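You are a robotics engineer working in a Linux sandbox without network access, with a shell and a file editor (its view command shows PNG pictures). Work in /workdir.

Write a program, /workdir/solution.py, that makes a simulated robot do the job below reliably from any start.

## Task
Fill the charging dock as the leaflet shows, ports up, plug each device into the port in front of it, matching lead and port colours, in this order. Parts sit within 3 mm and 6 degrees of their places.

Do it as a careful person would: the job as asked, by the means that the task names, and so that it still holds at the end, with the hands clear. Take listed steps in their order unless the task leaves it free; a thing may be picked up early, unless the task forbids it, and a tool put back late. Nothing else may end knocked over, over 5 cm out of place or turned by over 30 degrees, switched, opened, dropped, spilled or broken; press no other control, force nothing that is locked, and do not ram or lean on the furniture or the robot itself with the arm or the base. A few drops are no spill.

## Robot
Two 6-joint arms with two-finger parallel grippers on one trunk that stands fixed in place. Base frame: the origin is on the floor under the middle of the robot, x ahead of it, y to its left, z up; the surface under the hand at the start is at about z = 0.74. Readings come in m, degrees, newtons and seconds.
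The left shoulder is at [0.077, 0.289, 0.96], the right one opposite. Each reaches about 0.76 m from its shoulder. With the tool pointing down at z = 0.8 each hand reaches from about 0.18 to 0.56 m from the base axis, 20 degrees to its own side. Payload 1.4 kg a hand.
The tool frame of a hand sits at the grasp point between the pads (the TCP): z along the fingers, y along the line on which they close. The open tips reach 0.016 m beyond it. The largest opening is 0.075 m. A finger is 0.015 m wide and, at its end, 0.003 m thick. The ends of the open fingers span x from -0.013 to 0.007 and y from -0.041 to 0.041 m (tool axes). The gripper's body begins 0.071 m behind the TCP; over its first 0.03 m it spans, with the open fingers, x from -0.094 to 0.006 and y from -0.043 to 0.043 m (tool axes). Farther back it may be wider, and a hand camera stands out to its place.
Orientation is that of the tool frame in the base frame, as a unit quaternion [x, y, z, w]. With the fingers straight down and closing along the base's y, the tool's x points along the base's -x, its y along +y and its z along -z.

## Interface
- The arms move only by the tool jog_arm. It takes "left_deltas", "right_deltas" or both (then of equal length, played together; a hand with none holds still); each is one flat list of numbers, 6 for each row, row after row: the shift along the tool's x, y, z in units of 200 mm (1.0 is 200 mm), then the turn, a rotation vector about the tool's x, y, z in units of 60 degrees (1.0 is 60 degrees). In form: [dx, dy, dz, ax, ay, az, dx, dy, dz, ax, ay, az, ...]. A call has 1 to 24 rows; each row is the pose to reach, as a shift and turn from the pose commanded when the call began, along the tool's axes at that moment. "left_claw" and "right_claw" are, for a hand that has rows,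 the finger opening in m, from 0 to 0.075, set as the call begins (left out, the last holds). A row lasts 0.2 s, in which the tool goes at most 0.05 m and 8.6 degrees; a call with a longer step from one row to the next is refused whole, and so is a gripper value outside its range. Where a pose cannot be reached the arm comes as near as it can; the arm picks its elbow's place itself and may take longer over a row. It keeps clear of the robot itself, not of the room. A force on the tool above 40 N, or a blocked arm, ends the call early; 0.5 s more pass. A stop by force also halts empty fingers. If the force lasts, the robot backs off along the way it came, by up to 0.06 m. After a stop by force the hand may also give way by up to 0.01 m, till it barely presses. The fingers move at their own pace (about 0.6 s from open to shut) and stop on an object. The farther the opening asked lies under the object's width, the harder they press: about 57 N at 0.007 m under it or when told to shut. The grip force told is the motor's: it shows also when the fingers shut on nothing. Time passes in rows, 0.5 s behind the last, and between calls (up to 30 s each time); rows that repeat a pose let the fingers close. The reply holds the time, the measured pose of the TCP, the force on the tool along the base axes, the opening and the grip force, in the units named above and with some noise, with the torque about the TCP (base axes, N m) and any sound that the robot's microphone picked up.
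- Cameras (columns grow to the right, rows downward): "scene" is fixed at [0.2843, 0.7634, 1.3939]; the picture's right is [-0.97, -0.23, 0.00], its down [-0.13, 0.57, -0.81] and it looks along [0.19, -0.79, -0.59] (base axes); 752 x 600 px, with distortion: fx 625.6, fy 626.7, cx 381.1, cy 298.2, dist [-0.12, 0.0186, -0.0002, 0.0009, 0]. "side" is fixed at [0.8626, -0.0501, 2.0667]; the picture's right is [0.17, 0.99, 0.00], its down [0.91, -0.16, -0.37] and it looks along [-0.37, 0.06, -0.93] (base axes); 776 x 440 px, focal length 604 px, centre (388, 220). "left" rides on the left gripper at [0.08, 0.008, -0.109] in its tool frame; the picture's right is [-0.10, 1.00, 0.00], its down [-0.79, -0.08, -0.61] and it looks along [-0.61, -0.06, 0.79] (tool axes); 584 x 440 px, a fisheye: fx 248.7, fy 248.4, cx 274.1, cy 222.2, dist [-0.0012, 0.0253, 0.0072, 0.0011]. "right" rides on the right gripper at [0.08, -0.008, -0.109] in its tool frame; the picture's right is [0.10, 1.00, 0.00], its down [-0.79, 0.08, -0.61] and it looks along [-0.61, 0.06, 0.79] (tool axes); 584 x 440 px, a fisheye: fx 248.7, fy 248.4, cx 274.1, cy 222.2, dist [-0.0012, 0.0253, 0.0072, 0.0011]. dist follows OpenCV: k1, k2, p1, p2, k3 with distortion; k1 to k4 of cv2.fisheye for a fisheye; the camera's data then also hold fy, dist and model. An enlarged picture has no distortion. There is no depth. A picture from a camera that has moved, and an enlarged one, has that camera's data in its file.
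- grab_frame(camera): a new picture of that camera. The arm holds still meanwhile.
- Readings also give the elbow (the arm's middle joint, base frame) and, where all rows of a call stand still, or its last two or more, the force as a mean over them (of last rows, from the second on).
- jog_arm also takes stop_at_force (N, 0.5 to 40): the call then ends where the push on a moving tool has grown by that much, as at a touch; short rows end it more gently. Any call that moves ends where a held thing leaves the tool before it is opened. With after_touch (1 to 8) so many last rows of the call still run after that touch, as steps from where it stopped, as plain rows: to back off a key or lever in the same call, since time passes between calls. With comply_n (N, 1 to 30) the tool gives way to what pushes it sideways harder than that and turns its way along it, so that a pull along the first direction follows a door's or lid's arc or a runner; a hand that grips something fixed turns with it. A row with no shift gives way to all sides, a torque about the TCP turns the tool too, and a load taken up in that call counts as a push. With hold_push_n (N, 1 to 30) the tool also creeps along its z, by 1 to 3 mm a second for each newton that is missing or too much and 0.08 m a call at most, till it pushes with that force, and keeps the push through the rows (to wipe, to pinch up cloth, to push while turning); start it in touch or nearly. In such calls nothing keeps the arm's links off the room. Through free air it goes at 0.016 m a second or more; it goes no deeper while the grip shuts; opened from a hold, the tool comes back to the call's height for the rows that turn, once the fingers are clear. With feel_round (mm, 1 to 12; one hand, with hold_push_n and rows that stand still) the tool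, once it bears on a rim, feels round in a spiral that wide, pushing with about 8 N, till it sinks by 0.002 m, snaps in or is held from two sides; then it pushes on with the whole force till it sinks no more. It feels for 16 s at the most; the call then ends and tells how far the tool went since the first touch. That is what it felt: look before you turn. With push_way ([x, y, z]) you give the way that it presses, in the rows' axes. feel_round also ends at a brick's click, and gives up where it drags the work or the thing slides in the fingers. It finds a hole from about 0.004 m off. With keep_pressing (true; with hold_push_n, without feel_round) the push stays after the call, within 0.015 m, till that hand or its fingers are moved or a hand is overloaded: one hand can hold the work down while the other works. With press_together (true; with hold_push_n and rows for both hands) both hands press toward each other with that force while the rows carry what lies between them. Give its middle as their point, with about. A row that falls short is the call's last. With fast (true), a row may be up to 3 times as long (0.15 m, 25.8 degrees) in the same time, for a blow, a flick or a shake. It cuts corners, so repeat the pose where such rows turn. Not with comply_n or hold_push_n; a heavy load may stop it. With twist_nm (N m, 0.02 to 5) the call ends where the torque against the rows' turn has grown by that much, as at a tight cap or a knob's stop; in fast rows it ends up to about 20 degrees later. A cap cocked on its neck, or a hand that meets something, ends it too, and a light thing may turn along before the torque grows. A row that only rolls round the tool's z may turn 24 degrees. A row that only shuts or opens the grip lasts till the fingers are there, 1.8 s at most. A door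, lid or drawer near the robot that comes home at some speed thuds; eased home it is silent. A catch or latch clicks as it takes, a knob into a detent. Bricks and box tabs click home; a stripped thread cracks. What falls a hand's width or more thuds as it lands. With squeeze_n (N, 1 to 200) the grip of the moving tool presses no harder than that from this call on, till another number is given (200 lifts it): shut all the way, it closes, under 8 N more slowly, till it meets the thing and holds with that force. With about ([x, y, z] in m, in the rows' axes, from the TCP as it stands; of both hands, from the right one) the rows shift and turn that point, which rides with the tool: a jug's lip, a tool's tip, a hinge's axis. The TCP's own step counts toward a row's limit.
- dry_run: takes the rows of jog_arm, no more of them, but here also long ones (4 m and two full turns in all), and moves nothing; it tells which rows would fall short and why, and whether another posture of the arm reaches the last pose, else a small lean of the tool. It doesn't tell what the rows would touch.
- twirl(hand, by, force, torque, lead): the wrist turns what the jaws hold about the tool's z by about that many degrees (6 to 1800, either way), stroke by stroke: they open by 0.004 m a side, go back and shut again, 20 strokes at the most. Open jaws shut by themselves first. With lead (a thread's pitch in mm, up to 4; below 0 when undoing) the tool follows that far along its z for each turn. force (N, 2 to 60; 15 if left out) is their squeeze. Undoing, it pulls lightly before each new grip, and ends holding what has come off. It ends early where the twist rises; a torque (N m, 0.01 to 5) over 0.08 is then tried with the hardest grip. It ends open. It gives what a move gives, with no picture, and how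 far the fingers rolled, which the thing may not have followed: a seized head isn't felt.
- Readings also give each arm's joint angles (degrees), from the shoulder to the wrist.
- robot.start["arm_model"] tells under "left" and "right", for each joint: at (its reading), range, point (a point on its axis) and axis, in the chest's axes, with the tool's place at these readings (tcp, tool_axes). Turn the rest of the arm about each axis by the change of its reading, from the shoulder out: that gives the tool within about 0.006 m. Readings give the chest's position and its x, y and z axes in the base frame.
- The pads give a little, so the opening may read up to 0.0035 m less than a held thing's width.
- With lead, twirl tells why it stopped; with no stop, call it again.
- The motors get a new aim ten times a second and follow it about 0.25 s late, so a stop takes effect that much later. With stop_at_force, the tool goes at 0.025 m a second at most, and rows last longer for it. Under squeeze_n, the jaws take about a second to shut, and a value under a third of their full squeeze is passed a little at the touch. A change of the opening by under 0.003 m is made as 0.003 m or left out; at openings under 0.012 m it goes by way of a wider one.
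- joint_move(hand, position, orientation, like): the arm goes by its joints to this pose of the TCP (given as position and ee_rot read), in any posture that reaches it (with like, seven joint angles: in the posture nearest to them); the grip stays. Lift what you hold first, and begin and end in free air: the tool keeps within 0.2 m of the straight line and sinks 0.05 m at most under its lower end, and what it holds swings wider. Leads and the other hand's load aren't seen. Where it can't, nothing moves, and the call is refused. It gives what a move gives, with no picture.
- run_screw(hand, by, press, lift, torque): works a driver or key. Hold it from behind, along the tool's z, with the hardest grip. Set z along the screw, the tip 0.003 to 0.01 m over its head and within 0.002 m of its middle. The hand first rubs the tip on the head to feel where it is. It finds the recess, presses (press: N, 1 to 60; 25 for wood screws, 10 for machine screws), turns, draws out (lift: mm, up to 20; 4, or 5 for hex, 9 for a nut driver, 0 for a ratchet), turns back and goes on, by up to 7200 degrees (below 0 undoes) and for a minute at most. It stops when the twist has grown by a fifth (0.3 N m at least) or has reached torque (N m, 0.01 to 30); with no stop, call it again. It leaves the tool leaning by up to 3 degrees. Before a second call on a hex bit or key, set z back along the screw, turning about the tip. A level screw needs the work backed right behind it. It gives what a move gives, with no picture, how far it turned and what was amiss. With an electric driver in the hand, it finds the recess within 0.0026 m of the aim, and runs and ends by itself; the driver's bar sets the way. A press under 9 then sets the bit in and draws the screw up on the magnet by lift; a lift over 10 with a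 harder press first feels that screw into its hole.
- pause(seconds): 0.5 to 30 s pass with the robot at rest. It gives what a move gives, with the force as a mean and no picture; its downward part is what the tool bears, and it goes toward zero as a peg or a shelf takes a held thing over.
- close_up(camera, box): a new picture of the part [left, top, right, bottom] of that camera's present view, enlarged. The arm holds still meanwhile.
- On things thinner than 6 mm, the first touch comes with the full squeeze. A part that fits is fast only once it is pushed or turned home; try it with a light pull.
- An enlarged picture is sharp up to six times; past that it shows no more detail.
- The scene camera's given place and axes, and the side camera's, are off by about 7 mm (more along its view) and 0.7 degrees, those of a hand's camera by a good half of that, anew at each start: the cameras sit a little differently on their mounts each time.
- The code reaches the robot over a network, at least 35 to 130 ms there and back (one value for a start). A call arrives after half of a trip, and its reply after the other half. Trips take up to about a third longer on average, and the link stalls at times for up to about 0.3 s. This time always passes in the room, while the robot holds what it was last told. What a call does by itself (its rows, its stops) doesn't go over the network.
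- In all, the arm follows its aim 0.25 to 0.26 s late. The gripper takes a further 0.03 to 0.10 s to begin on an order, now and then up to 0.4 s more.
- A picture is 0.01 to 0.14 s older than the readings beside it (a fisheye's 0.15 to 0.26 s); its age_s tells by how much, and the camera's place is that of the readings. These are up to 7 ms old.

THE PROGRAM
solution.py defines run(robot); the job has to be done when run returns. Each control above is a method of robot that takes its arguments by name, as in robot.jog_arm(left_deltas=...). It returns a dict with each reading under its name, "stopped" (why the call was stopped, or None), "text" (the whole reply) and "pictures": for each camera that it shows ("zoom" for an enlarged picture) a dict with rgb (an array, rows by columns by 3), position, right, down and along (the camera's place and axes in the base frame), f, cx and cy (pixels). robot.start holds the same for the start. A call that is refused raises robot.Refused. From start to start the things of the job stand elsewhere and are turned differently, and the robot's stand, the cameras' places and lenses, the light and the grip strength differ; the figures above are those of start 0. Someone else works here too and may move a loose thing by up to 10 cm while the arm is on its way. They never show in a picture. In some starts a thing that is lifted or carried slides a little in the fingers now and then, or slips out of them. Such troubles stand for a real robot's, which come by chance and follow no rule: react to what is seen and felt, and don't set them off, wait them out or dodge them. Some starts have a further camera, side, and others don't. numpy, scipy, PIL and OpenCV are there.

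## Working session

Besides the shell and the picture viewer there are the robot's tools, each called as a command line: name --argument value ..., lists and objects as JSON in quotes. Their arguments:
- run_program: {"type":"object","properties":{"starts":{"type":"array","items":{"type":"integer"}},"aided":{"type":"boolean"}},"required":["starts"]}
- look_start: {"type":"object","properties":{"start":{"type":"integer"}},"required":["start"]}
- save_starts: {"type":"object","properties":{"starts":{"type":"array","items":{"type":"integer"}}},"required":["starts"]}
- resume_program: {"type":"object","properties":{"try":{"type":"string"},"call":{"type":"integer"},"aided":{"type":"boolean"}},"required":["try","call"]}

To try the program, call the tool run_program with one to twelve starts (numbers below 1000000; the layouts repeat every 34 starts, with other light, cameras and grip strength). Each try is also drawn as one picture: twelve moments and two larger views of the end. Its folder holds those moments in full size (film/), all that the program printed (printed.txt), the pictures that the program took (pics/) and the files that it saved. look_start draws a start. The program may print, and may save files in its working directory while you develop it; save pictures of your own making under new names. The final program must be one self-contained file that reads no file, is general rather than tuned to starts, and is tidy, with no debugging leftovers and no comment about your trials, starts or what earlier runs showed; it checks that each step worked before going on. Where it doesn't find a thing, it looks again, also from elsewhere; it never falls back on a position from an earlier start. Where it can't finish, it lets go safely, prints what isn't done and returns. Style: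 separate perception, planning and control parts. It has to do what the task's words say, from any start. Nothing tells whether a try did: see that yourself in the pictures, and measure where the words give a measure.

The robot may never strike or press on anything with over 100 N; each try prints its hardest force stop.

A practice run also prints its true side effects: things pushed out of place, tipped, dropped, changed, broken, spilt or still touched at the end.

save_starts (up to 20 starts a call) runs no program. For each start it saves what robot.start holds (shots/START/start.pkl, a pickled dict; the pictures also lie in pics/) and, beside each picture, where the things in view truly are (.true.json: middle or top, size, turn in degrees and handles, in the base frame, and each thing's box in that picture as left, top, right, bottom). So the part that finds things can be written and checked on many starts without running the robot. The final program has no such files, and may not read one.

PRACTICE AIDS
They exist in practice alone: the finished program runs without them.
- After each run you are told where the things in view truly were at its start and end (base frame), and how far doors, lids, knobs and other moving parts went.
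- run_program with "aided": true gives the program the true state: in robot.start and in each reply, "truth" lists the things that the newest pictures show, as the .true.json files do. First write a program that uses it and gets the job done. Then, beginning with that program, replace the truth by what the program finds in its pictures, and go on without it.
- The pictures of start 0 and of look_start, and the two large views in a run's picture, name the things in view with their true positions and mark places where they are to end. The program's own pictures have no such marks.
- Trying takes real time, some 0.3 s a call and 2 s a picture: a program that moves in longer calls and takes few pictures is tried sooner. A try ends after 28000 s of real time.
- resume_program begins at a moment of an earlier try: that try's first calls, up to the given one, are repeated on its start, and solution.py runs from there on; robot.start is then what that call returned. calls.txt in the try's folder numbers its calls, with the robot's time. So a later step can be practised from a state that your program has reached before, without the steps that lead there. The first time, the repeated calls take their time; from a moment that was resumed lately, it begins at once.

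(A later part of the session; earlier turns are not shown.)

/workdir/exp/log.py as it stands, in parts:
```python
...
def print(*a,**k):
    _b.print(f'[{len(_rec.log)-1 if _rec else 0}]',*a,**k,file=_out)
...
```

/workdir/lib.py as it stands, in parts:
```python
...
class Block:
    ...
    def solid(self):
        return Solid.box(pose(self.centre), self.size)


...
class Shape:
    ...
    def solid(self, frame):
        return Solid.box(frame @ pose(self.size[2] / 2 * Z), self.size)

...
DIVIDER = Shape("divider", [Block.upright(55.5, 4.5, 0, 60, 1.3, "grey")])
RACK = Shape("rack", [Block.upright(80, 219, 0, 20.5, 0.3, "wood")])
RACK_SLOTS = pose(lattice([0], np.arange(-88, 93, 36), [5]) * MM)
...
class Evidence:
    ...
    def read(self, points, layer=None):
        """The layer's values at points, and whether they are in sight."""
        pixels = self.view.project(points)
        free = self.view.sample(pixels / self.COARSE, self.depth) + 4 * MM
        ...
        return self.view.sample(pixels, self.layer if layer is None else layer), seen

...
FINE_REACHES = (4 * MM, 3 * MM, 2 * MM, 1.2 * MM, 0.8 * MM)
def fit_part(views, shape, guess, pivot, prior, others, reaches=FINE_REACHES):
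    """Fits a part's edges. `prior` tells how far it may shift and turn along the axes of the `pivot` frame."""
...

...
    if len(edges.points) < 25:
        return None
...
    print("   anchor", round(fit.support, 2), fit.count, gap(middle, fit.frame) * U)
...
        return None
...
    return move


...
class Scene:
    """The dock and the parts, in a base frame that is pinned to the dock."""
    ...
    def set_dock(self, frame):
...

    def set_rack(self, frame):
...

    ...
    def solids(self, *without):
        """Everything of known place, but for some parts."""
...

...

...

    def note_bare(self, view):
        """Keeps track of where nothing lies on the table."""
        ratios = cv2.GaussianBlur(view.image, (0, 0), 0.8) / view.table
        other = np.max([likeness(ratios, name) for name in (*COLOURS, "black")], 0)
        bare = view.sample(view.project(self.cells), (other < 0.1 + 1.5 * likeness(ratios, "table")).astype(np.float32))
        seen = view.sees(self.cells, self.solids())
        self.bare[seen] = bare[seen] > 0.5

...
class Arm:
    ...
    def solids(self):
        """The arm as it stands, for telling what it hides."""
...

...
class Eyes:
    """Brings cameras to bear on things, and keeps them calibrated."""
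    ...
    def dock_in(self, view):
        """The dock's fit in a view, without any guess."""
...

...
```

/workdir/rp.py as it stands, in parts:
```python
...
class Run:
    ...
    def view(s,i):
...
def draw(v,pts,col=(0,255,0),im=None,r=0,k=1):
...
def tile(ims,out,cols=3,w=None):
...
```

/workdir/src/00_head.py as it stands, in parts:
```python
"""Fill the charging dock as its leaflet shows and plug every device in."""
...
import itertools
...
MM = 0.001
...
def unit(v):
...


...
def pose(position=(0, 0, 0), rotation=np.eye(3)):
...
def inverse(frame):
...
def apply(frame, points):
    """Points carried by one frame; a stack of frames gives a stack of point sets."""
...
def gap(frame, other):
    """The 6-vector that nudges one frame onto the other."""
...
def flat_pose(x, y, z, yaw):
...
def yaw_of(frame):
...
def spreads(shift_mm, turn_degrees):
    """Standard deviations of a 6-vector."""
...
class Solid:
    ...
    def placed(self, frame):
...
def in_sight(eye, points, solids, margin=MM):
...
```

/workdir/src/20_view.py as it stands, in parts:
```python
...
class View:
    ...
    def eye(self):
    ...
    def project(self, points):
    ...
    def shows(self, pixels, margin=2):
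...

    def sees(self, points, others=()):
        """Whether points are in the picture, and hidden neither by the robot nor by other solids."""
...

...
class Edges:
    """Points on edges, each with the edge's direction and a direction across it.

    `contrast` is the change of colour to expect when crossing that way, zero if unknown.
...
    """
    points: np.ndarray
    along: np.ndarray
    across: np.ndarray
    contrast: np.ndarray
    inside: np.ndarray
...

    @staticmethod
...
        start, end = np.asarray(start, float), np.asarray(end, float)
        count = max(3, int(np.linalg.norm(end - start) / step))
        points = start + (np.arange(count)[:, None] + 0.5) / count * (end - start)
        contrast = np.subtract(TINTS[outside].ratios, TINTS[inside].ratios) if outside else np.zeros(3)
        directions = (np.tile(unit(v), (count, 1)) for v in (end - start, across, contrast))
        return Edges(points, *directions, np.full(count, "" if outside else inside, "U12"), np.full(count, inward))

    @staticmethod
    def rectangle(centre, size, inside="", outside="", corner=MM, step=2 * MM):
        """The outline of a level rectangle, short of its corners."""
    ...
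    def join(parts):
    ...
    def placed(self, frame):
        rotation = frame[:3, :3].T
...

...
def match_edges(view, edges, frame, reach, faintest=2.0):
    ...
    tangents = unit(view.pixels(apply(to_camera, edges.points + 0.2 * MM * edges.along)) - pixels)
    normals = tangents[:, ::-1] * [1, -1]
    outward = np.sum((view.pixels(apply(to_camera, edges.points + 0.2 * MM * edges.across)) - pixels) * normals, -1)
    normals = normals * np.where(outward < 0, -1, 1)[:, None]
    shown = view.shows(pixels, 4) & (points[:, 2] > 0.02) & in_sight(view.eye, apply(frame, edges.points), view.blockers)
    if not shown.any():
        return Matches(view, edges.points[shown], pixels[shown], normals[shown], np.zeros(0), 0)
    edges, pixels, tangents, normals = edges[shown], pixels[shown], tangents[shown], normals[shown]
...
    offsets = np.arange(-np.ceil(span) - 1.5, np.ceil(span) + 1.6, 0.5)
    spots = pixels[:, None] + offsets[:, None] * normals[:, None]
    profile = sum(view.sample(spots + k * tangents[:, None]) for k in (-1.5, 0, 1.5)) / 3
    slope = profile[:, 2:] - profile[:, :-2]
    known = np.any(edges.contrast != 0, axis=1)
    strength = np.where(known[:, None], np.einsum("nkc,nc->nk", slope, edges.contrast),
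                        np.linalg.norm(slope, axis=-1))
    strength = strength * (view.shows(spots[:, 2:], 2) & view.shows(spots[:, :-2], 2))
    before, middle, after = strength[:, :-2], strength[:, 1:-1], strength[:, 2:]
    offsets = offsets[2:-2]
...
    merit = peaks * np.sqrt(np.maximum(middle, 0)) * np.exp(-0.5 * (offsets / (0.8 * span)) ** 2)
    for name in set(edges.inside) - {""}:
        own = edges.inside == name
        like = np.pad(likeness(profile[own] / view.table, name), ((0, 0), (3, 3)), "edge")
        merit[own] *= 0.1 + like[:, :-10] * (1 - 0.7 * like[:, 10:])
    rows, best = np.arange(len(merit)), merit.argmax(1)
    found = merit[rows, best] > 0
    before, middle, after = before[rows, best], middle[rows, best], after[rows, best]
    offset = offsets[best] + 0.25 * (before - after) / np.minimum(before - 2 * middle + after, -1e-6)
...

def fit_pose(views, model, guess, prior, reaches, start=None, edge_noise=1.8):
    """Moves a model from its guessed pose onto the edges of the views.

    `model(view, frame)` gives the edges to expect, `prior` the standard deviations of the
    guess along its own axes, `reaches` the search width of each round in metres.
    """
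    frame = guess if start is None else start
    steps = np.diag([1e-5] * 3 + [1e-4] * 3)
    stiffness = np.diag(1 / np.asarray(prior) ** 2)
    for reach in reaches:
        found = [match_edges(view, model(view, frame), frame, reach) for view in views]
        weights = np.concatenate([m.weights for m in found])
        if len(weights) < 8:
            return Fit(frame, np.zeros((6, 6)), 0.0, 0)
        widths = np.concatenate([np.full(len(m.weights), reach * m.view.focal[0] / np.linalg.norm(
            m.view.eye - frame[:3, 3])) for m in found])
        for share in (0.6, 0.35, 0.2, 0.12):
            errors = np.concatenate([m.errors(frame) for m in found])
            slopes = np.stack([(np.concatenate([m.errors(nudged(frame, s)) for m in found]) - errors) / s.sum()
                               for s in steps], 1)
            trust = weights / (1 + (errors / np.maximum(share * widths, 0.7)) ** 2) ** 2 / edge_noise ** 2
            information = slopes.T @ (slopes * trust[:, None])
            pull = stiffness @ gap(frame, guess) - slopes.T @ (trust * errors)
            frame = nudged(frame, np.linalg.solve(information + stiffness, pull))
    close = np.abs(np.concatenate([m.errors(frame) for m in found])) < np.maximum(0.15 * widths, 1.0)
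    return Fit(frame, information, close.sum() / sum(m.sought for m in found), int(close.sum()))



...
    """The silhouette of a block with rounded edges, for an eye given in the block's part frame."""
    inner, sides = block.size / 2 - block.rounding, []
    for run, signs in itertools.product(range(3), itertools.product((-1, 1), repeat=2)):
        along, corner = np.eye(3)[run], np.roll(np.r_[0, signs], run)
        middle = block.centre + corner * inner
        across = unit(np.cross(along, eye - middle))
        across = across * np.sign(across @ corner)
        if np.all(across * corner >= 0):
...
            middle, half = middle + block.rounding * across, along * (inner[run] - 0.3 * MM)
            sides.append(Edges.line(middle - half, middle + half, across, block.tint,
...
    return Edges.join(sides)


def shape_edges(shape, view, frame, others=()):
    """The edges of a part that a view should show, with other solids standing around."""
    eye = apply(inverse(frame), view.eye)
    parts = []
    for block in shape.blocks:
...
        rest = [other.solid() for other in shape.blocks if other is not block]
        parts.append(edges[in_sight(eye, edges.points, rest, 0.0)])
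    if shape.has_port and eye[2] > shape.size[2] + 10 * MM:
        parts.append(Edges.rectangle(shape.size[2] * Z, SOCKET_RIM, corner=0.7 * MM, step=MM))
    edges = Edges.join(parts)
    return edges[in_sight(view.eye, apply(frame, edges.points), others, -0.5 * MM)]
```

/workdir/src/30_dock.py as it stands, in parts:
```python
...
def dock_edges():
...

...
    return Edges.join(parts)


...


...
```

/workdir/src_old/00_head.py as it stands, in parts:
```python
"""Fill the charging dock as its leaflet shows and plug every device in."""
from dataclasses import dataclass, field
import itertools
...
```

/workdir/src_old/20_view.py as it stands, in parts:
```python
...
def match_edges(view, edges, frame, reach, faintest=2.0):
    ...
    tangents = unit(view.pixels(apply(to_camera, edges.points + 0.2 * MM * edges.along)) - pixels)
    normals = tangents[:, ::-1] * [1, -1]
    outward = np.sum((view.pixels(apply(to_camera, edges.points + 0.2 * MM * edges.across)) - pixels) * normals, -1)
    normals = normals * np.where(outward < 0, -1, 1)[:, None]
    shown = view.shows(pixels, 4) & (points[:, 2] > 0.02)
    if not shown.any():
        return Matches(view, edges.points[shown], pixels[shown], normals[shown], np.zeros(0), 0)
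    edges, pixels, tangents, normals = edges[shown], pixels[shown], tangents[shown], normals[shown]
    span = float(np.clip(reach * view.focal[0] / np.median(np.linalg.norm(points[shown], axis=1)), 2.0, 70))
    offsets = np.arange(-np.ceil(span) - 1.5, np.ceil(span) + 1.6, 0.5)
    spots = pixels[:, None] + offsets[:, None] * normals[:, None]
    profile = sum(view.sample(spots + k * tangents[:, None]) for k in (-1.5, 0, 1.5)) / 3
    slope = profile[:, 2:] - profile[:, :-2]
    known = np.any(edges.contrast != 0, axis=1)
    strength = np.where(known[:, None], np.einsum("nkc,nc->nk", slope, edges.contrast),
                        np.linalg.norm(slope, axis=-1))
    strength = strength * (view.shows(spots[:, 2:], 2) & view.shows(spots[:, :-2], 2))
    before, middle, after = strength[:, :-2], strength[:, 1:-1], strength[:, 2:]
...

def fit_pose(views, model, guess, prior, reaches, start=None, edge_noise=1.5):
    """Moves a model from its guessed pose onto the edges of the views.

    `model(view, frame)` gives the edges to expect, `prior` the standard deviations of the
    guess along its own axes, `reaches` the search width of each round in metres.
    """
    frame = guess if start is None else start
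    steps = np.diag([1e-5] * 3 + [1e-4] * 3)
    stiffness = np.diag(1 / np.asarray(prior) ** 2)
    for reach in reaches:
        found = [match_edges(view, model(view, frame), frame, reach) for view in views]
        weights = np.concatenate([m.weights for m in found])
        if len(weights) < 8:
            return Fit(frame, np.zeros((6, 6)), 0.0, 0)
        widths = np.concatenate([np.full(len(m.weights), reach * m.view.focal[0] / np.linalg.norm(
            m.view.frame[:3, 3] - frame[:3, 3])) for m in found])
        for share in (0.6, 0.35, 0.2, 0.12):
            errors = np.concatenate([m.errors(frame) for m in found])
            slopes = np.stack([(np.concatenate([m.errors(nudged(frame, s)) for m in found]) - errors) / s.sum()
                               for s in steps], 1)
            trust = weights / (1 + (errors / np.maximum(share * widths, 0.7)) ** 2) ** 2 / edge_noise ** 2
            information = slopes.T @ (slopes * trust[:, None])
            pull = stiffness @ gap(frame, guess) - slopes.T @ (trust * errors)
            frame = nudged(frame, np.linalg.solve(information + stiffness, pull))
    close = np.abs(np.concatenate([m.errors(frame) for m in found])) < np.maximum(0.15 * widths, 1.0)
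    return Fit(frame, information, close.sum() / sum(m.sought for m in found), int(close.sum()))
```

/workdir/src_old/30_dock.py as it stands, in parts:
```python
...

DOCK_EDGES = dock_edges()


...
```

View /workdir/pics/a.png

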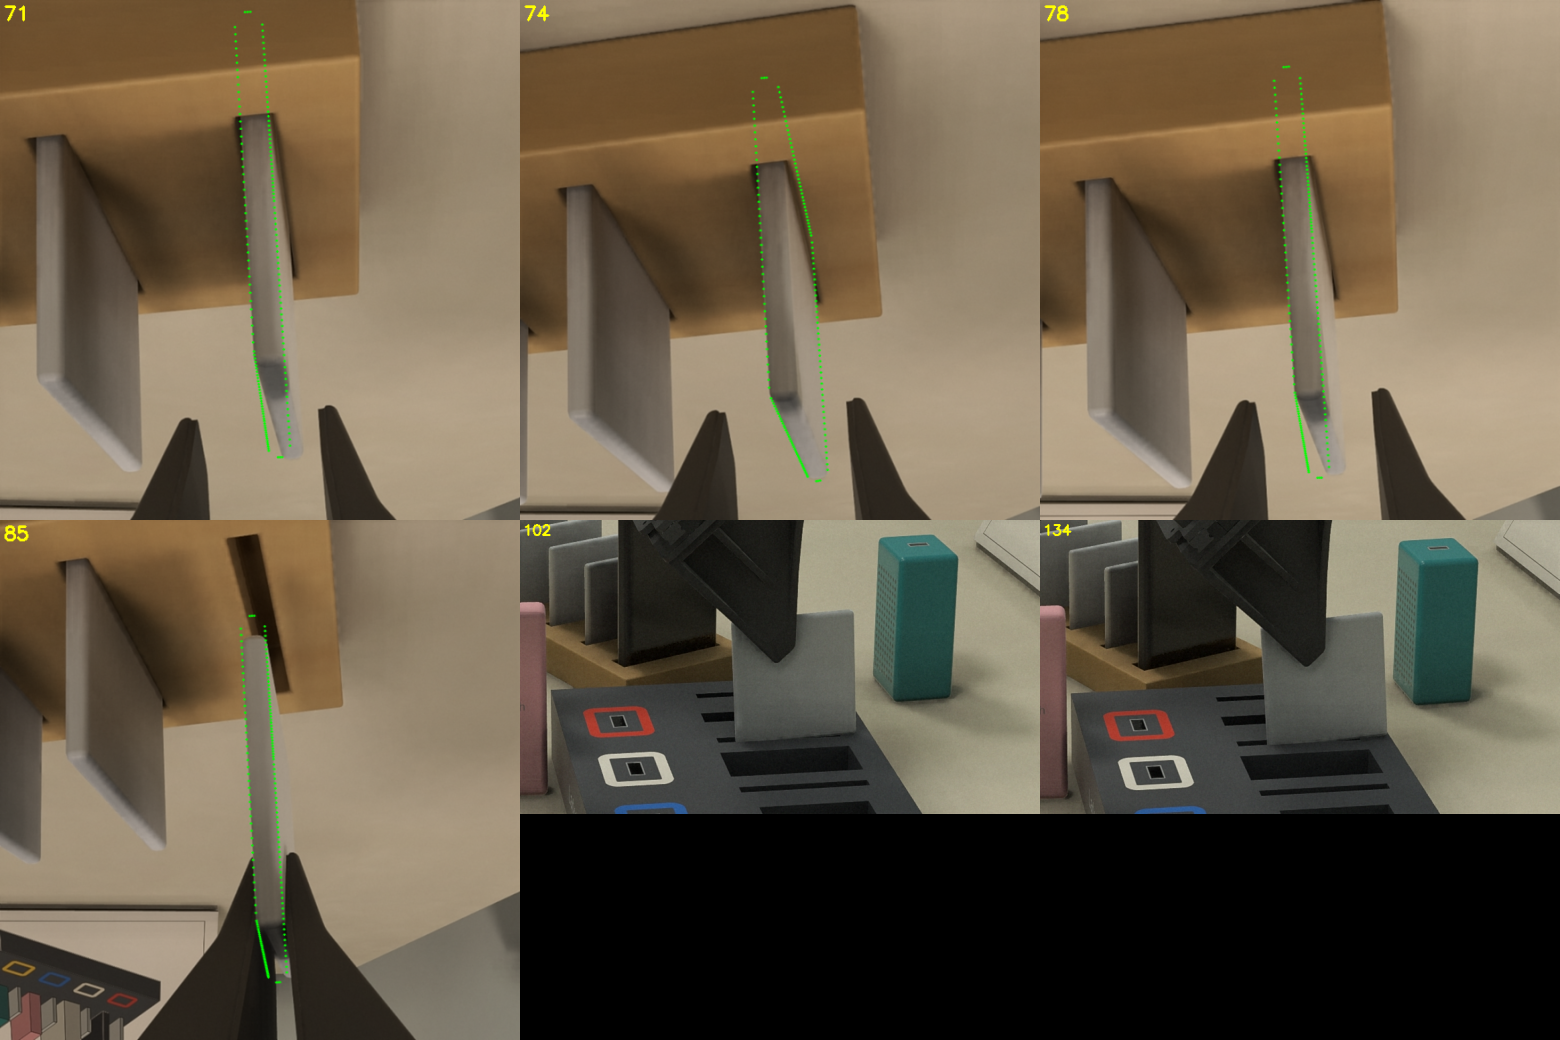

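```bash
cd /workdir && python3 - <<'EOF'
p='src/20_view.py'; s=open(p).read()
s=s.replace('''    `inside` then names the tint that is left behind, if that is known.
    """''','''    `inside` then names the tint that is left behind, if that is known. `inward` limits the
    search on that side, where another edge runs close by.
    """''')
s=s.replace('''    inside: np.ndarray

    @staticmethod
    def line(start, end, across, inside="", outside="", step=2 * MM):''','''    inside: np.ndarray
    inward: np.ndarray

    @staticmethod
    def line(start, end, across, inside="", outside="", step=2 * MM, inward=np.inf):''')
s=s.replace('''np.full(count, "" if outside else inside, "U12"))''','''np.full(count, "" if outside else inside, "U12"), np.full(count, inward))''')
s=s.replace('''        return Edges(apply(frame, self.points), self.along @ rotation, self.across @ rotation, self.contrast, self.inside)''','''        return replace(self, points=apply(frame, self.points), along=self.along @ rotation, across=self.across @ rotation)''')
s=s.replace('''    span = float(np.clip(reach * view.focal[0] / np.median(np.linalg.norm(points[shown], axis=1)), 2.0, 70))
''','''    scale = view.focal[0] / np.median(np.linalg.norm(points[shown], axis=1))
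    span = float(np.clip(reach * scale, 2.0, 70))
''')
s=s.replace('''    peaks = (middle >= before) & (middle > after) & (middle > faintest)
''','''    peaks = (middle >= before) & (middle > after) & (middle > faintest) & (offsets > -1.5 - scale * edges.inward[:, None])
''')
old=s[s.index('def outline('):s.index('def shape_edges')]
new='''def outline(block, eye, count=16):
    """The silhouette of a block with rounded edges, for an eye given in the block's part frame."""
    inner, sides = block.size / 2 - block.rounding, []
    for run, signs in itertools.product(range(3), itertools.product((-1, 1), repeat=2)):
        along, corner = np.eye(3)[run], np.roll(np.r_[0, signs], run)
        middle = block.centre + corner * inner
        across = unit(np.cross(along, eye - middle))
        across = across * np.sign(across @ corner)
        if np.all(across * corner >= 0):
            face = np.sum(block.size * np.abs(across) * ((eye - middle) * corner < 0))
            middle, half = middle + block.rounding * across, along * (inner[run] - 0.3 * MM)
            sides.append(Edges.line(middle - half, middle + half, across, block.tint,
                                    step=2 * (inner[run] - 0.3 * MM) / count, inward=face / 2))
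    return Edges.join(sides)


'''
s=s.replace(old,new).replace("edges = outline(block, eye, shape.size.max() / 45)","edges = outline(block, eye)").replace("edge_noise=1.5","edge_noise=1.8")
s=s.replace('''    def sees(self, points, others=()):
        """Whether points are in the picture, and hidden neither by the robot nor by other solids."""
        return self.shows(self.project(points)) & in_sight(self.eye, points, [*self.blockers, *others])''','''    def sees(self, points, others=()):
        """Whether points are in the picture, and hidden neither by the robot nor by other solids."""
        return (self.shows(self.project(points)) & in_sight(self.eye, points, self.blockers)
                & in_sight(self.eye, points, others, -0.3 * MM))''')
open(p,'w').write(s)
p='src/00_head.py'; s=open(p).read()
s=s.replace("import dataclass, field","import dataclass, replace"); open(p,'w').write(s)
p='src/30_dock.py'; s=open(p).read()
s=s.replace('''DOCK_EDGES = dock_edges()
''','''def rack_edges():
    top = RACK.size[2] * Z
    parts = [Edges.rectangle(top, RACK.size, corner=2 * MM, step=5 * MM)]
    for slot, size in zip(RACK_SLOTS, [(61, 11.5)] + [(58, 7)] * 5):
        parts.append(Edges.rectangle(top + slot[1, 3] * Y, np.array(size) * MM, "hole", "wood", MM, 3 * MM))
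    return Edges.join(parts)


DOCK_EDGES, RACK_EDGES = dock_edges(), rack_edges()
''')
open(p,'w').write(s)
p='src/36_fit.py'; s=open(p).read()
old=s[s.index('def anchor('):]
new='''def anchor(view, edges, others, shift_mm):
    """Moves a view so that edges of known place show where they belong. Gives that move, if it worked."""
    edges = edges[view.sees(edges.points, others)]
    if len(edges.points) < 25:
        return None
    middle = pose(edges.points.mean(0))
    model = edges.placed(inverse(middle))
    fit = fit_pose([view], lambda *_: model, middle, spreads(shift_mm, 0.15 * shift_mm), (2.2 * shift_mm * MM, *FINE_REACHES))
    print("   anchor", round(fit.support, 2), fit.count, gap(middle, fit.frame) * U)
    if fit.support < 0.45:
        return None
    move = middle @ inverse(fit.frame)
    view.frame = move @ view.frame
    return move
'''
s=s.replace(old,new); open(p,'w').write(s)
p='src/40_scene.py'; s=open(p).read()
s=s.replace('''    def note_bare(''','''    def landmarks(self, place, view):
        """The edges of what a deep place is in."""
        host = place.host
        if host is None:
            return DOCK_EDGES.placed(self.dock)
        edges = shape_edges(host.shape, view, host.frame)
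        return (Edges.join([edges, RACK_EDGES]) if host is self.rack else edges).placed(host.frame)

    def note_bare(''')
open(p,'w').write(s)
EOF
python3 build.py; cat > an16.py <<'EOF'
from rp import *
from lib import *
import fits
r=Run('010_start12'); S=Scene()
S.set_dock(flat_pose(0,0,0,0)); v=r.view(2); 
print([ (k,l[0],l[1].get('camera')) for k,l in enumerate(r.log) if 98<k<104])
f=Eyes.dock_in(None,r.view(3)); S.set_dock(flat_pose(*f.frame[:2,3],.776,yaw_of(f.frame))); print(S.dock[:3,3])
S.set_rack(flat_pose(.49582,.18334,.74,27.26))
for p,pl in zip([S.devices[0]]+S.dividers,S.rack_slots): p.frame=pl.frame; p.place=pl
d=S.dividers[4]; ims=[]
for c in (71,74,78):
    v=r.view(c); anchor(v,S.landmarks(d.place,v),S.solids(S.rack),4)
    f=fit_part([v],DIVIDER,d.frame,d.frame,spreads([.8,.8,.3],[2,.3,1]),S.solids(d),FINE_REACHES[1:]); print(c,f.support,gap(d.frame,f.frame)*U)
    im=draw(v,apply(f.frame,shape_edges(DIVIDER,v,f.frame,S.solids(d)).points)); e=S.landmarks(d.place,v); ims.append(draw(v,e.points[v.sees(e.points,S.solids(S.rack))],(255,0,255),im))
d.frame=None
G=[n[3] for n in r.notes if n[1]==100][0]; V=[r.view(c) for c in (100,101,102) if c in r.files]
for v in V: m=anchor(v,S.landmarks(S.slots[0],v),S.solids()+[DIVIDER.solid(G)],2)
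for VV in (V[:1],V):
    f=fit_part(VV,DIVIDER,G,G@pose((0,0,.046)),spreads([3,.4,3],[.8,4,.8]),S.solids(),(10*MM,7*MM)+FINE_REACHES); print(f.support,gap(G,f.frame)*U,gap(S.slots[1].frame,f.frame)*U)
for v in V: im=draw(v,apply(f.frame,shape_edges(DIVIDER,v,f.frame).points)); ims.append(draw(v,apply(S.dock,DOCK_EDGES.points),(255,0,255),im))
tile(ims,'pics/a.png',3,520)
EOF
python3 an16.py
```

```text
Traceback (most recent call last):
  File "/workdir/an16.py", line 5, in <module>
    S.set_dock(flat_pose(0,0,0,0)); v=r.view(2);
                                      ~~~~~~^^^
  File "/workdir/rp.py", line 15, in view
    p=dict(list(s.log[i][2]['pictures'].values())[0]); p['rgb']=s.rgb(i)
           ~~~~~~~~~~~~~~~~~~~~~~~~~~~~~~~~~~~~~~^^^
IndexError: list index out of range
```

View /workdir/pics/a.png

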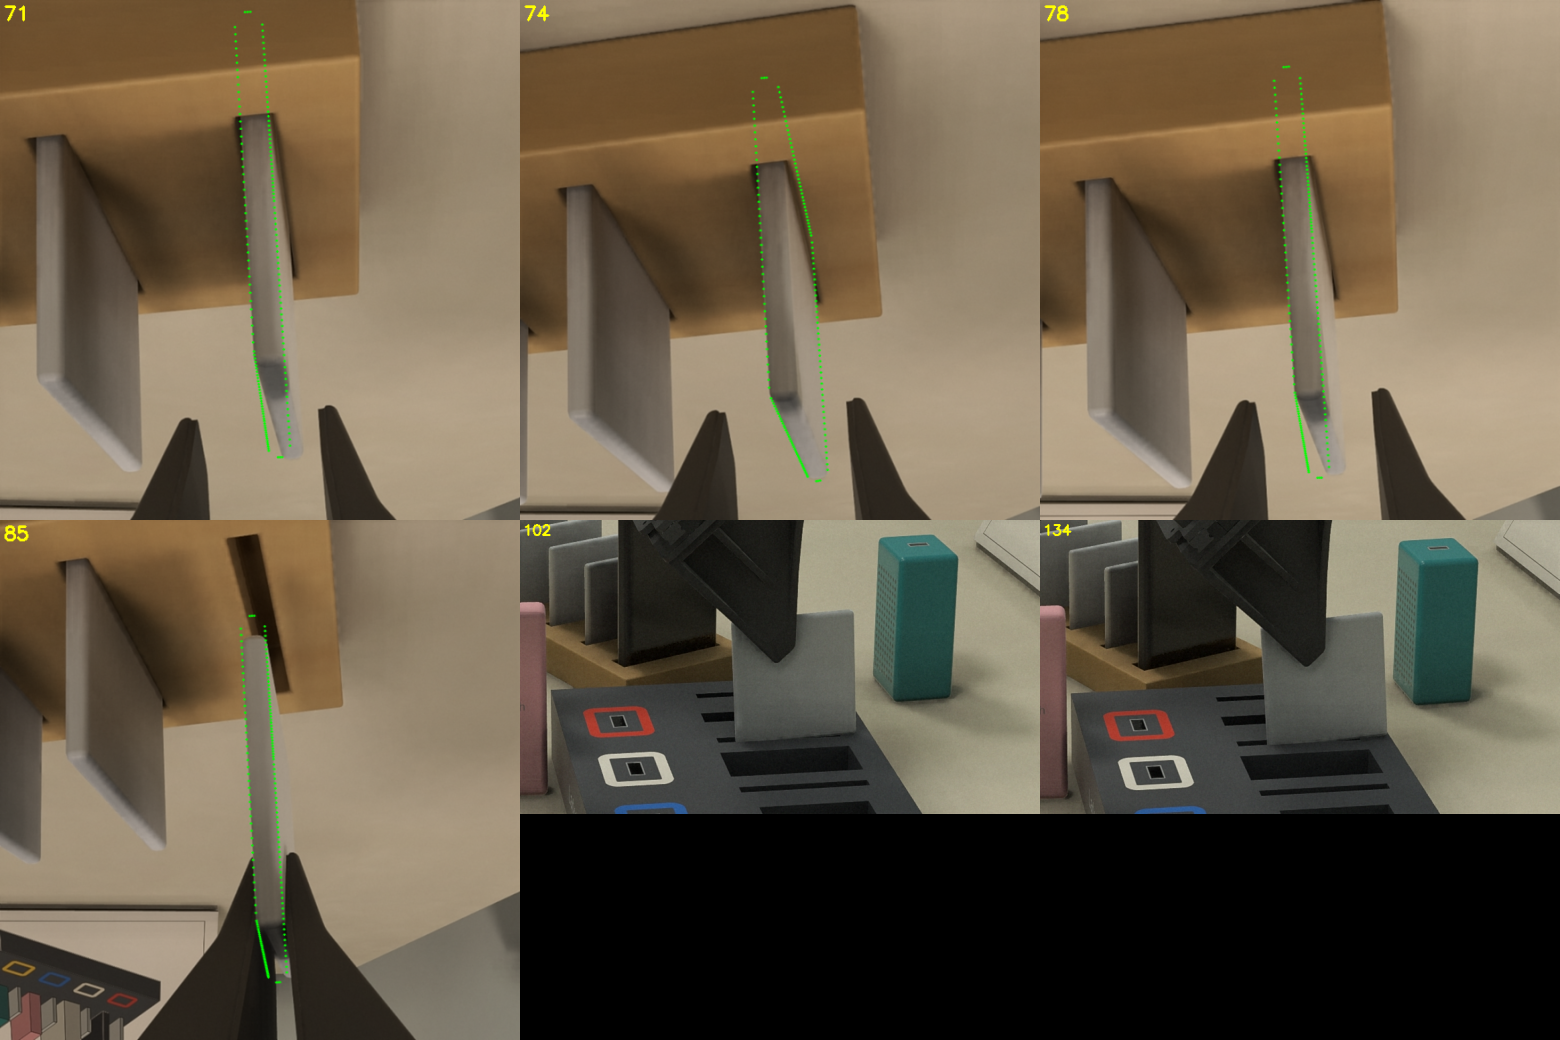

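```bash
cd /workdir && ls -la && wc -l src/*.py && ls runs* tries* 2>/dev/null | head -30
```

```text
total 756
drwxr-xr-x  9 agent agent   4096 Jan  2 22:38 .
drwxr-xr-x 22 root  root    4096 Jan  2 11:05 ..
-rw-r--r--  1 agent agent   1221 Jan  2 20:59 an1.py
-rw-r--r--  1 agent agent   3285 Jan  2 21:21 an10.py
-rw-r--r--  1 agent agent   3138 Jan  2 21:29 an11.py
-rw-r--r--  1 agent agent   1263 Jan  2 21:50 an12.py
-rw-r--r--  1 agent agent   1624 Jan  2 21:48 an13.py
-rw-r--r--  1 agent agent   1411 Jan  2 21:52 an14.py
-rw-r--r--  1 agent agent   1685 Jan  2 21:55 an15.py
-rw-r--r--  1 agent agent   1458 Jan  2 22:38 an16.py
-rw-r--r--  1 agent agent   2036 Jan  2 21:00 an2.py
-rw-r--r--  1 agent agent   1382 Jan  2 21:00 an3.py
-rw-r--r--  1 agent agent   1430 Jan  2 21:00 an4.py
-rw-r--r--  1 agent agent    860 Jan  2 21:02 an5.py
-rw-r--r--  1 agent agent   1479 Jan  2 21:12 an6.py
-rw-r--r--  1 agent agent   1864 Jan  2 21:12 an7.py
-rw-r--r--  1 agent agent   1628 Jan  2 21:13 an8.py
-rw-r--r--  1 agent agent   1814 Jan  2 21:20 an9.py
-rw-r--r--  1 agent agent    276 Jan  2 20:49 build.py
-rw-r--r--  1 agent agent 239912 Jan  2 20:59 cal.pkl
-rw-r--r--  1 agent agent 191094 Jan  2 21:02 cal2.pkl
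-rw-r--r--  1 agent agent   1540 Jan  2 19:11 cam.py
-rw-r--r--  1 agent agent   2298 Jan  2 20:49 docks.pkl
drwxr-xr-x  2 agent agent   4096 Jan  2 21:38 exp
-rw-r--r--  1 agent agent    674 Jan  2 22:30 fits.py
-rw-r--r--  1 agent agent  89482 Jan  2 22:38 lib.py
-rw-r--r--  1 agent agent  26445 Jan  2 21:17 lib_old.py
-rw-r--r--  1 agent agent    585 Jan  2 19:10 mont.py
drwxr-xr-x  2 agent agent   4096 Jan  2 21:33 pics
-rw-r--r--  1 agent agent   2680 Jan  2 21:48 rp.py
drwxr-xr-x 27 agent agent   4096 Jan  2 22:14 runs
drwxr-xr-x 36 agent agent   4096 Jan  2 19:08 shots
-rw-r--r--  1 agent agent  89482 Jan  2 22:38 solution.py
drwxr-xr-x  2 agent agent   4096 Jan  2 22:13 src
drwxr-xr-x  2 agent agent   4096 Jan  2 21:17 src_old
drwxr-xr-x  3 agent agent   4096 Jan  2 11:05 start0
-rw-r--r--  1 agent agent    358 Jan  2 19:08 tr.py
  168 src/00_head.py
  132 src/10_parts.py
  293 src/20_view.py
   55 src/30_dock.py
   15 src/32_fingers.py
  133 src/34_search.py
   46 src/36_fit.py
  103 src/40_scene.py
   73 src/50_kin.py
   88 src/52_calib.py
  114 src/54_plan.py
   97 src/56_grip.py
    8 src/58_places.py
  113 src/70_arm.py
  241 src/72_eyes.py
   94 src/80_hands.py
   74 src/90_job.py
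 1847 total
runs:
003_start23
004_start7
005_start7
006_start0
006_start1
006_start21
006_start4
007_start0
007_start16
007_start2
007_start25
007_start33
007_start9
008_start11
008_start29
008_start32
009_start10
009_start13
009_start14
009_start26
009_start3
009_start5
010_start1
010_start12
010_start26
```

```bash
cd /workdir && cat src/00_head.py src/10_parts.py
```

```text
"""Fill the charging dock as its leaflet shows and plug every device in."""
from dataclasses import dataclass, replace
import itertools

import cv2
import numpy as np
from scipy import ndimage
from scipy.sparse.csgraph import dijkstra
from scipy.spatial import ConvexHull
from scipy.spatial.transform import Rotation

MM = 0.001
TABLE_Z = 0.74
X, Y, Z = np.eye(3)


class Setback(Exception):
    """A step did not go as planned; the job takes stock and tries again."""


# ======================================================================
# Geometry. A frame is a 4 x 4 matrix; most helpers also take stacks of them.
# ======================================================================

def unit(v):
    v = np.asarray(v, float)
    return v / np.maximum(np.linalg.norm(v, axis=-1, keepdims=True), 1e-12)


def dot(a, b):
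    return np.sum(a * b, axis=-1)


def cross_matrix(vector):
    return np.cross(np.eye(3), np.asarray(vector, float)[..., None, :])


def spin(vector):
    """Rotation matrix of a rotation vector in radians."""
    angle, cross = np.linalg.norm(vector, axis=-1)[..., None, None] / np.pi, cross_matrix(vector)
    return np.eye(3) + np.sinc(angle) * cross + 0.5 * np.sinc(angle / 2) ** 2 * cross @ cross


def turn(axis, degrees):
    return spin(np.radians(degrees)[..., None] * np.asarray(axis, float))


def pose(position=(0, 0, 0), rotation=np.eye(3)):
    frame = np.zeros(np.broadcast_shapes(np.shape(position)[:-1], np.shape(rotation)[:-2]) + (4, 4))
    frame[..., :3, :3], frame[..., :3, 3], frame[..., 3, 3] = rotation, position, 1
    return frame


def inverse(frame):
    return np.linalg.inv(frame)


def apply(frame, points):
    """Points carried by one frame; a stack of frames gives a stack of point sets."""
    shift = frame[:3, 3] if frame.ndim == 2 else frame[..., None, :3, 3]
    return np.asarray(points, float) @ frame[..., :3, :3].swapaxes(-1, -2) + shift


def shifted(frame, shift):
    """The frame moved along the axes that it is given in."""
    return pose(frame[..., :3, 3] + shift, frame[..., :3, :3])


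def nudged(frame, step):
    """The frame shifted and turned about its own axes by a 6-vector."""
    return frame @ pose(step[..., :3], spin(step[..., 3:]))


def gap(frame, other):
    """The 6-vector that nudges one frame onto the other."""
    relative = inverse(frame) @ other
    return np.concatenate([relative[..., :3, 3], Rotation.from_matrix(relative[..., :3, :3]).as_rotvec()], -1)


def apart(frame, other):
    """Distance in metres and angle in degrees between two frames."""
    step = gap(frame, other)
    return np.linalg.norm(step[..., :3], axis=-1), np.degrees(np.linalg.norm(step[..., 3:], axis=-1))


def adjoint(frame):
    """Carries a 6-vector from a frame's own axes to the axes that the frame is given in."""
    rotation = frame[:3, :3]
    return np.block([[rotation, cross_matrix(frame[:3, 3]) @ rotation], [np.zeros((3, 3)), rotation]])


def line(start, goal, step=10 * MM, degrees=4.0):
    """Frames on the straight way from one frame to another, without the first."""
    distance, angle = apart(start, goal)
    count = int(max(distance / step, angle / degrees)) + 1
    return nudged(start, np.arange(1, count + 1)[:, None] / count * gap(start, goal))


def flat_pose(x, y, z, yaw):
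    return pose((x, y, z), turn(Z, yaw))


def yaw_of(frame):
    return np.degrees(np.arctan2(frame[1, 0], frame[0, 0]))


def wrap(degrees, period=360.0):
    return (degrees + period / 2) % period - period / 2


def spreads(shift_mm, turn_degrees):
    """Standard deviations of a 6-vector."""
    return np.r_[np.broadcast_to(shift_mm, 3) * MM, np.radians(np.broadcast_to(turn_degrees, 3))]


def lattice(xs, ys, zs):
    return np.array(list(itertools.product(xs, ys, zs)), float)


CUBE = lattice(*[(-0.5, 0.5)] * 3)


class Solid:
    """A convex body, given by its corners and the planes of its faces."""

    def __init__(self, corners, normals, offsets):
        self.corners, self.normals, self.offsets = corners, normals, offsets

    @staticmethod
    def box(frame, size):
        size = np.asarray(size, float)
        return Solid(CUBE * size, np.vstack([np.eye(3), -np.eye(3)]), np.tile(size / 2, 2)).placed(frame)

    @staticmethod
    def rod(start, end, width):
        along = unit(end - start)
        across = unit(np.cross(along, np.eye(3)[np.abs(along).argmin()]))
        frame = pose((start + end) / 2, np.c_[across, np.cross(along, across), along])
        return Solid.box(frame, (width, width, np.linalg.norm(end - start) + width))

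    @staticmethod
    def hull(corners):
        planes = np.unique(ConvexHull(corners).equations.round(6), axis=0)
        return Solid(corners, planes[:, :3], -planes[:, 3])

    def placed(self, frame):
        normals = self.normals @ frame[:3, :3].T
        return Solid(apply(frame, self.corners), normals, self.offsets + normals @ frame[:3, 3])

    def distance(self, points):
        """How far points lie outside a box; below zero inside."""
        heights = points @ self.normals.T - self.offsets
        return np.linalg.norm(np.maximum(heights, 0), axis=-1) + np.minimum(heights.max(-1), 0)

    def entry(self, eye, points, margin=0.0):
        """At what share of the way from the eye to each point the body, grown by a margin, begins."""
        height = eye @ self.normals.T - self.offsets - margin
        rate = (points - eye) @ self.normals.T
        crossing = -height / np.where(np.abs(rate) < 1e-12, 1e-12, rate)
        enter = np.maximum(np.where(rate < 0, crossing, 0).max(-1), 0)
        return np.where(enter < np.where(rate >= 0, crossing, np.inf).min(-1), enter, np.inf)


def in_sight(eye, points, solids, margin=MM):
    seen = np.ones(points.shape[:-1], bool)
    for solid in solids:
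        seen &= solid.entry(eye, points, margin) >= 1
    return seen

# ======================================================================
# The parts, by their own measures
# ======================================================================
# Dock frame: origin in the middle of the top face, x from the ports to the pockets,
# y toward the red port, z up.

DOCK_SIZE = np.array([140, 260, 36]) * MM
ROW_X = 27 * MM
PORT_X = -43 * MM
SLOT_Y = np.array([112, 56, 0, -56, -112]) * MM
BAY_Y = np.array([84, 28, -28, -84]) * MM
SLOT_SIZE = np.array([56.7, 5.7]) * MM
POCKET_SIZES = np.array([[60.2, 11.3], [59.2, 27.2], [47.2, 18.2], [41.2, 33.2]]) * MM
POCKET_DEPTH = 22 * MM
COLOURS = ("red", "white", "blue", "yellow")
SOCKET_RIM = np.array([5.2, 11.0]) * MM


@dataclass
class Tint:
    """A colour as multiples of the table's red, green and blue, and how far its logarithms stray."""
    ratios: tuple
    hue_spread: float = 0.22
    shade_spread: float = 0.45


TINTS = {
    "table": Tint((1.0, 1.0, 1.0), 0.025), "dock": Tint((0.43, 0.47, 0.58)), "hole": Tint((0.15, 0.16, 0.2)),
    "red": Tint((1.0, 0.38, 0.35), 0.25), "white": Tint((0.98, 1.005, 1.07), 0.033, 0.4),
    "blue": Tint((0.3, 0.62, 1.25), 0.3), "yellow": Tint((1.15, 1.0, 0.38), 0.25),
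    "teal": Tint((0.25, 0.5, 0.55), 0.2), "pink": Tint((0.86, 0.64, 0.72), 0.08),
    "grey": Tint((0.66, 0.675, 0.725), 0.04), "black": Tint((0.17, 0.17, 0.17), 0.3, 0.7),
    "wood": Tint((0.84, 0.71, 0.55), 0.06), "finger": Tint((0.3, 0.3, 0.33)),
}


@dataclass
class Block:
    """A box with rounded edges."""
    centre: np.ndarray
    size: np.ndarray
    rounding: float
    tint: str

    @staticmethod
    def upright(x, y, low, high, rounding, tint):
        """A block on the z axis; measures in millimetres."""
        return Block(np.array([0, 0, low + high]) / 2 * MM, np.array([x, y, high - low]) * MM, rounding * MM, tint)

    def solid(self):
        return Solid.box(pose(self.centre), self.size)


@dataclass(eq=False)
class Shape:
    """A loose part. Its frame sits at the end that goes in first, with the dock's axes when it is in place."""
    name: str
    blocks: list
    has_port: bool = False

    @property
    def body(self):
        return self.blocks[0]

    @property
    def size(self):
        return np.r_[self.body.size[:2], self.body.centre[2] + self.body.size[2] / 2]

    @property
    def is_plug(self):
        return len(self.blocks) > 1

    @property
    def tip(self):
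        """The length of a plug's metal end."""
        return self.blocks[1].size[2]

    @property
    def marks(self):
        """Points that tell a plug's ends apart, each with 1 where the lead's colour shows and 0 where not."""
        if not self.is_plug:
            return np.zeros((0, 4))
        behind = [(0, 0, self.size[2] + z * MM, 1) for z in (2.5, 6, 9.5)]
        return np.array(behind + [(0, 0, z * MM, 0) for z in (-4, -2, 3)])

    def solid(self, frame):
        return Solid.box(frame @ pose(self.size[2] / 2 * Z), self.size)

    def skin(self):
        """Points all over the part's edges and faces."""
        points = lattice(*(np.linspace(-0.5, 0.5, int(extent / (9 * MM)) + 2) for extent in self.size))
        return (points[np.abs(points).max(1) == 0.5] + 0.5 * Z) * self.size


DIVIDER = Shape("divider", [Block.upright(55.5, 4.5, 0, 60, 1.3, "grey")])
RACK = Shape("rack", [Block.upright(80, 219, 0, 20.5, 0.3, "wood")])
RACK_SLOTS = pose(lattice([0], np.arange(-88, 93, 36), [5]) * MM)
DEVICES = (
    Shape("phone", [Block.upright(59, 10, 0, 124, 2, "black")], True),
    Shape("big battery pack", [Block.upright(58, 26, 0, 104, 2.5, "white")], True),
    Shape("slim battery pack", [Block.upright(46, 17, 0, 92, 2, "pink")], True),
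    Shape("speaker", [Block.upright(40, 32, 0, 80, 2.5, "teal")], True),
)
WIDE_PLUGS = tuple(Shape(f"wide {colour} plug", [Block.upright(9, 16.8, 8.7, 34.4, 1.6, colour),
                                                 Block.upright(4.5, 12, 0, 8.7, 0.4, "")]) for colour in COLOURS)
NARROW_PLUGS = tuple(Shape(f"narrow {colour} plug", [Block.upright(7.5, 12.9, 6.5, 32.2, 1.3, colour),
                                                     Block.upright(2.7, 8.4, 0, 6.5, 0.4, "")]) for colour in COLOURS)


# The gripper, in the tool frame: a finger's reach toward -x and its thickness at each z, in millimetres.
FINGER_Z, FINGER_BACK, FINGER_THICKNESS = (-71, -62, -12, 15.5), (-94, -85, -31, -5), (28, 28, 7.7, 3)
FINGER_FRONT = 6
WIDE_OPEN = 0.075
PALM = Solid.box(pose((-0.044, 0, -0.086)), (0.1, 0.1, 0.03))
WRIST_SOLIDS = [Solid.box(pose((-0.044, 0, -0.16)), (0.075, 0.075, 0.13)),
                Solid.box(pose((0.05, 0, -0.118)), (0.11, 0.04, 0.035))]
ROBOT_STAND = [Solid.box(pose((0.05, y, 0.87)), (0.11, 0.11, 0.26)) for y in (-0.3, 0.3)]
ROBOT_STAND.append(Solid.box(pose((-0.02, 0, 0.8)), (0.37, 0.9, 0.2)))


def finger_section(z, opening, across=2):
    """Points around both fingers at one depth."""
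    xs = np.linspace(np.interp(z, FINGER_Z, FINGER_BACK), FINGER_FRONT, across)
    points = lattice(xs, (0, np.interp(z, FINGER_Z, FINGER_THICKNESS)), [z]) * MM + opening / 2 * Y
    return points, points * (1, -1, 1)


def gripper_solids(opening):
    sections = [finger_section(z, opening) for z in FINGER_Z]
    return [PALM] + [Solid.hull(np.vstack([section[side] for section in chosen]))
                     for side in (0, 1) for chosen in (sections[:3], sections[2:])]
```

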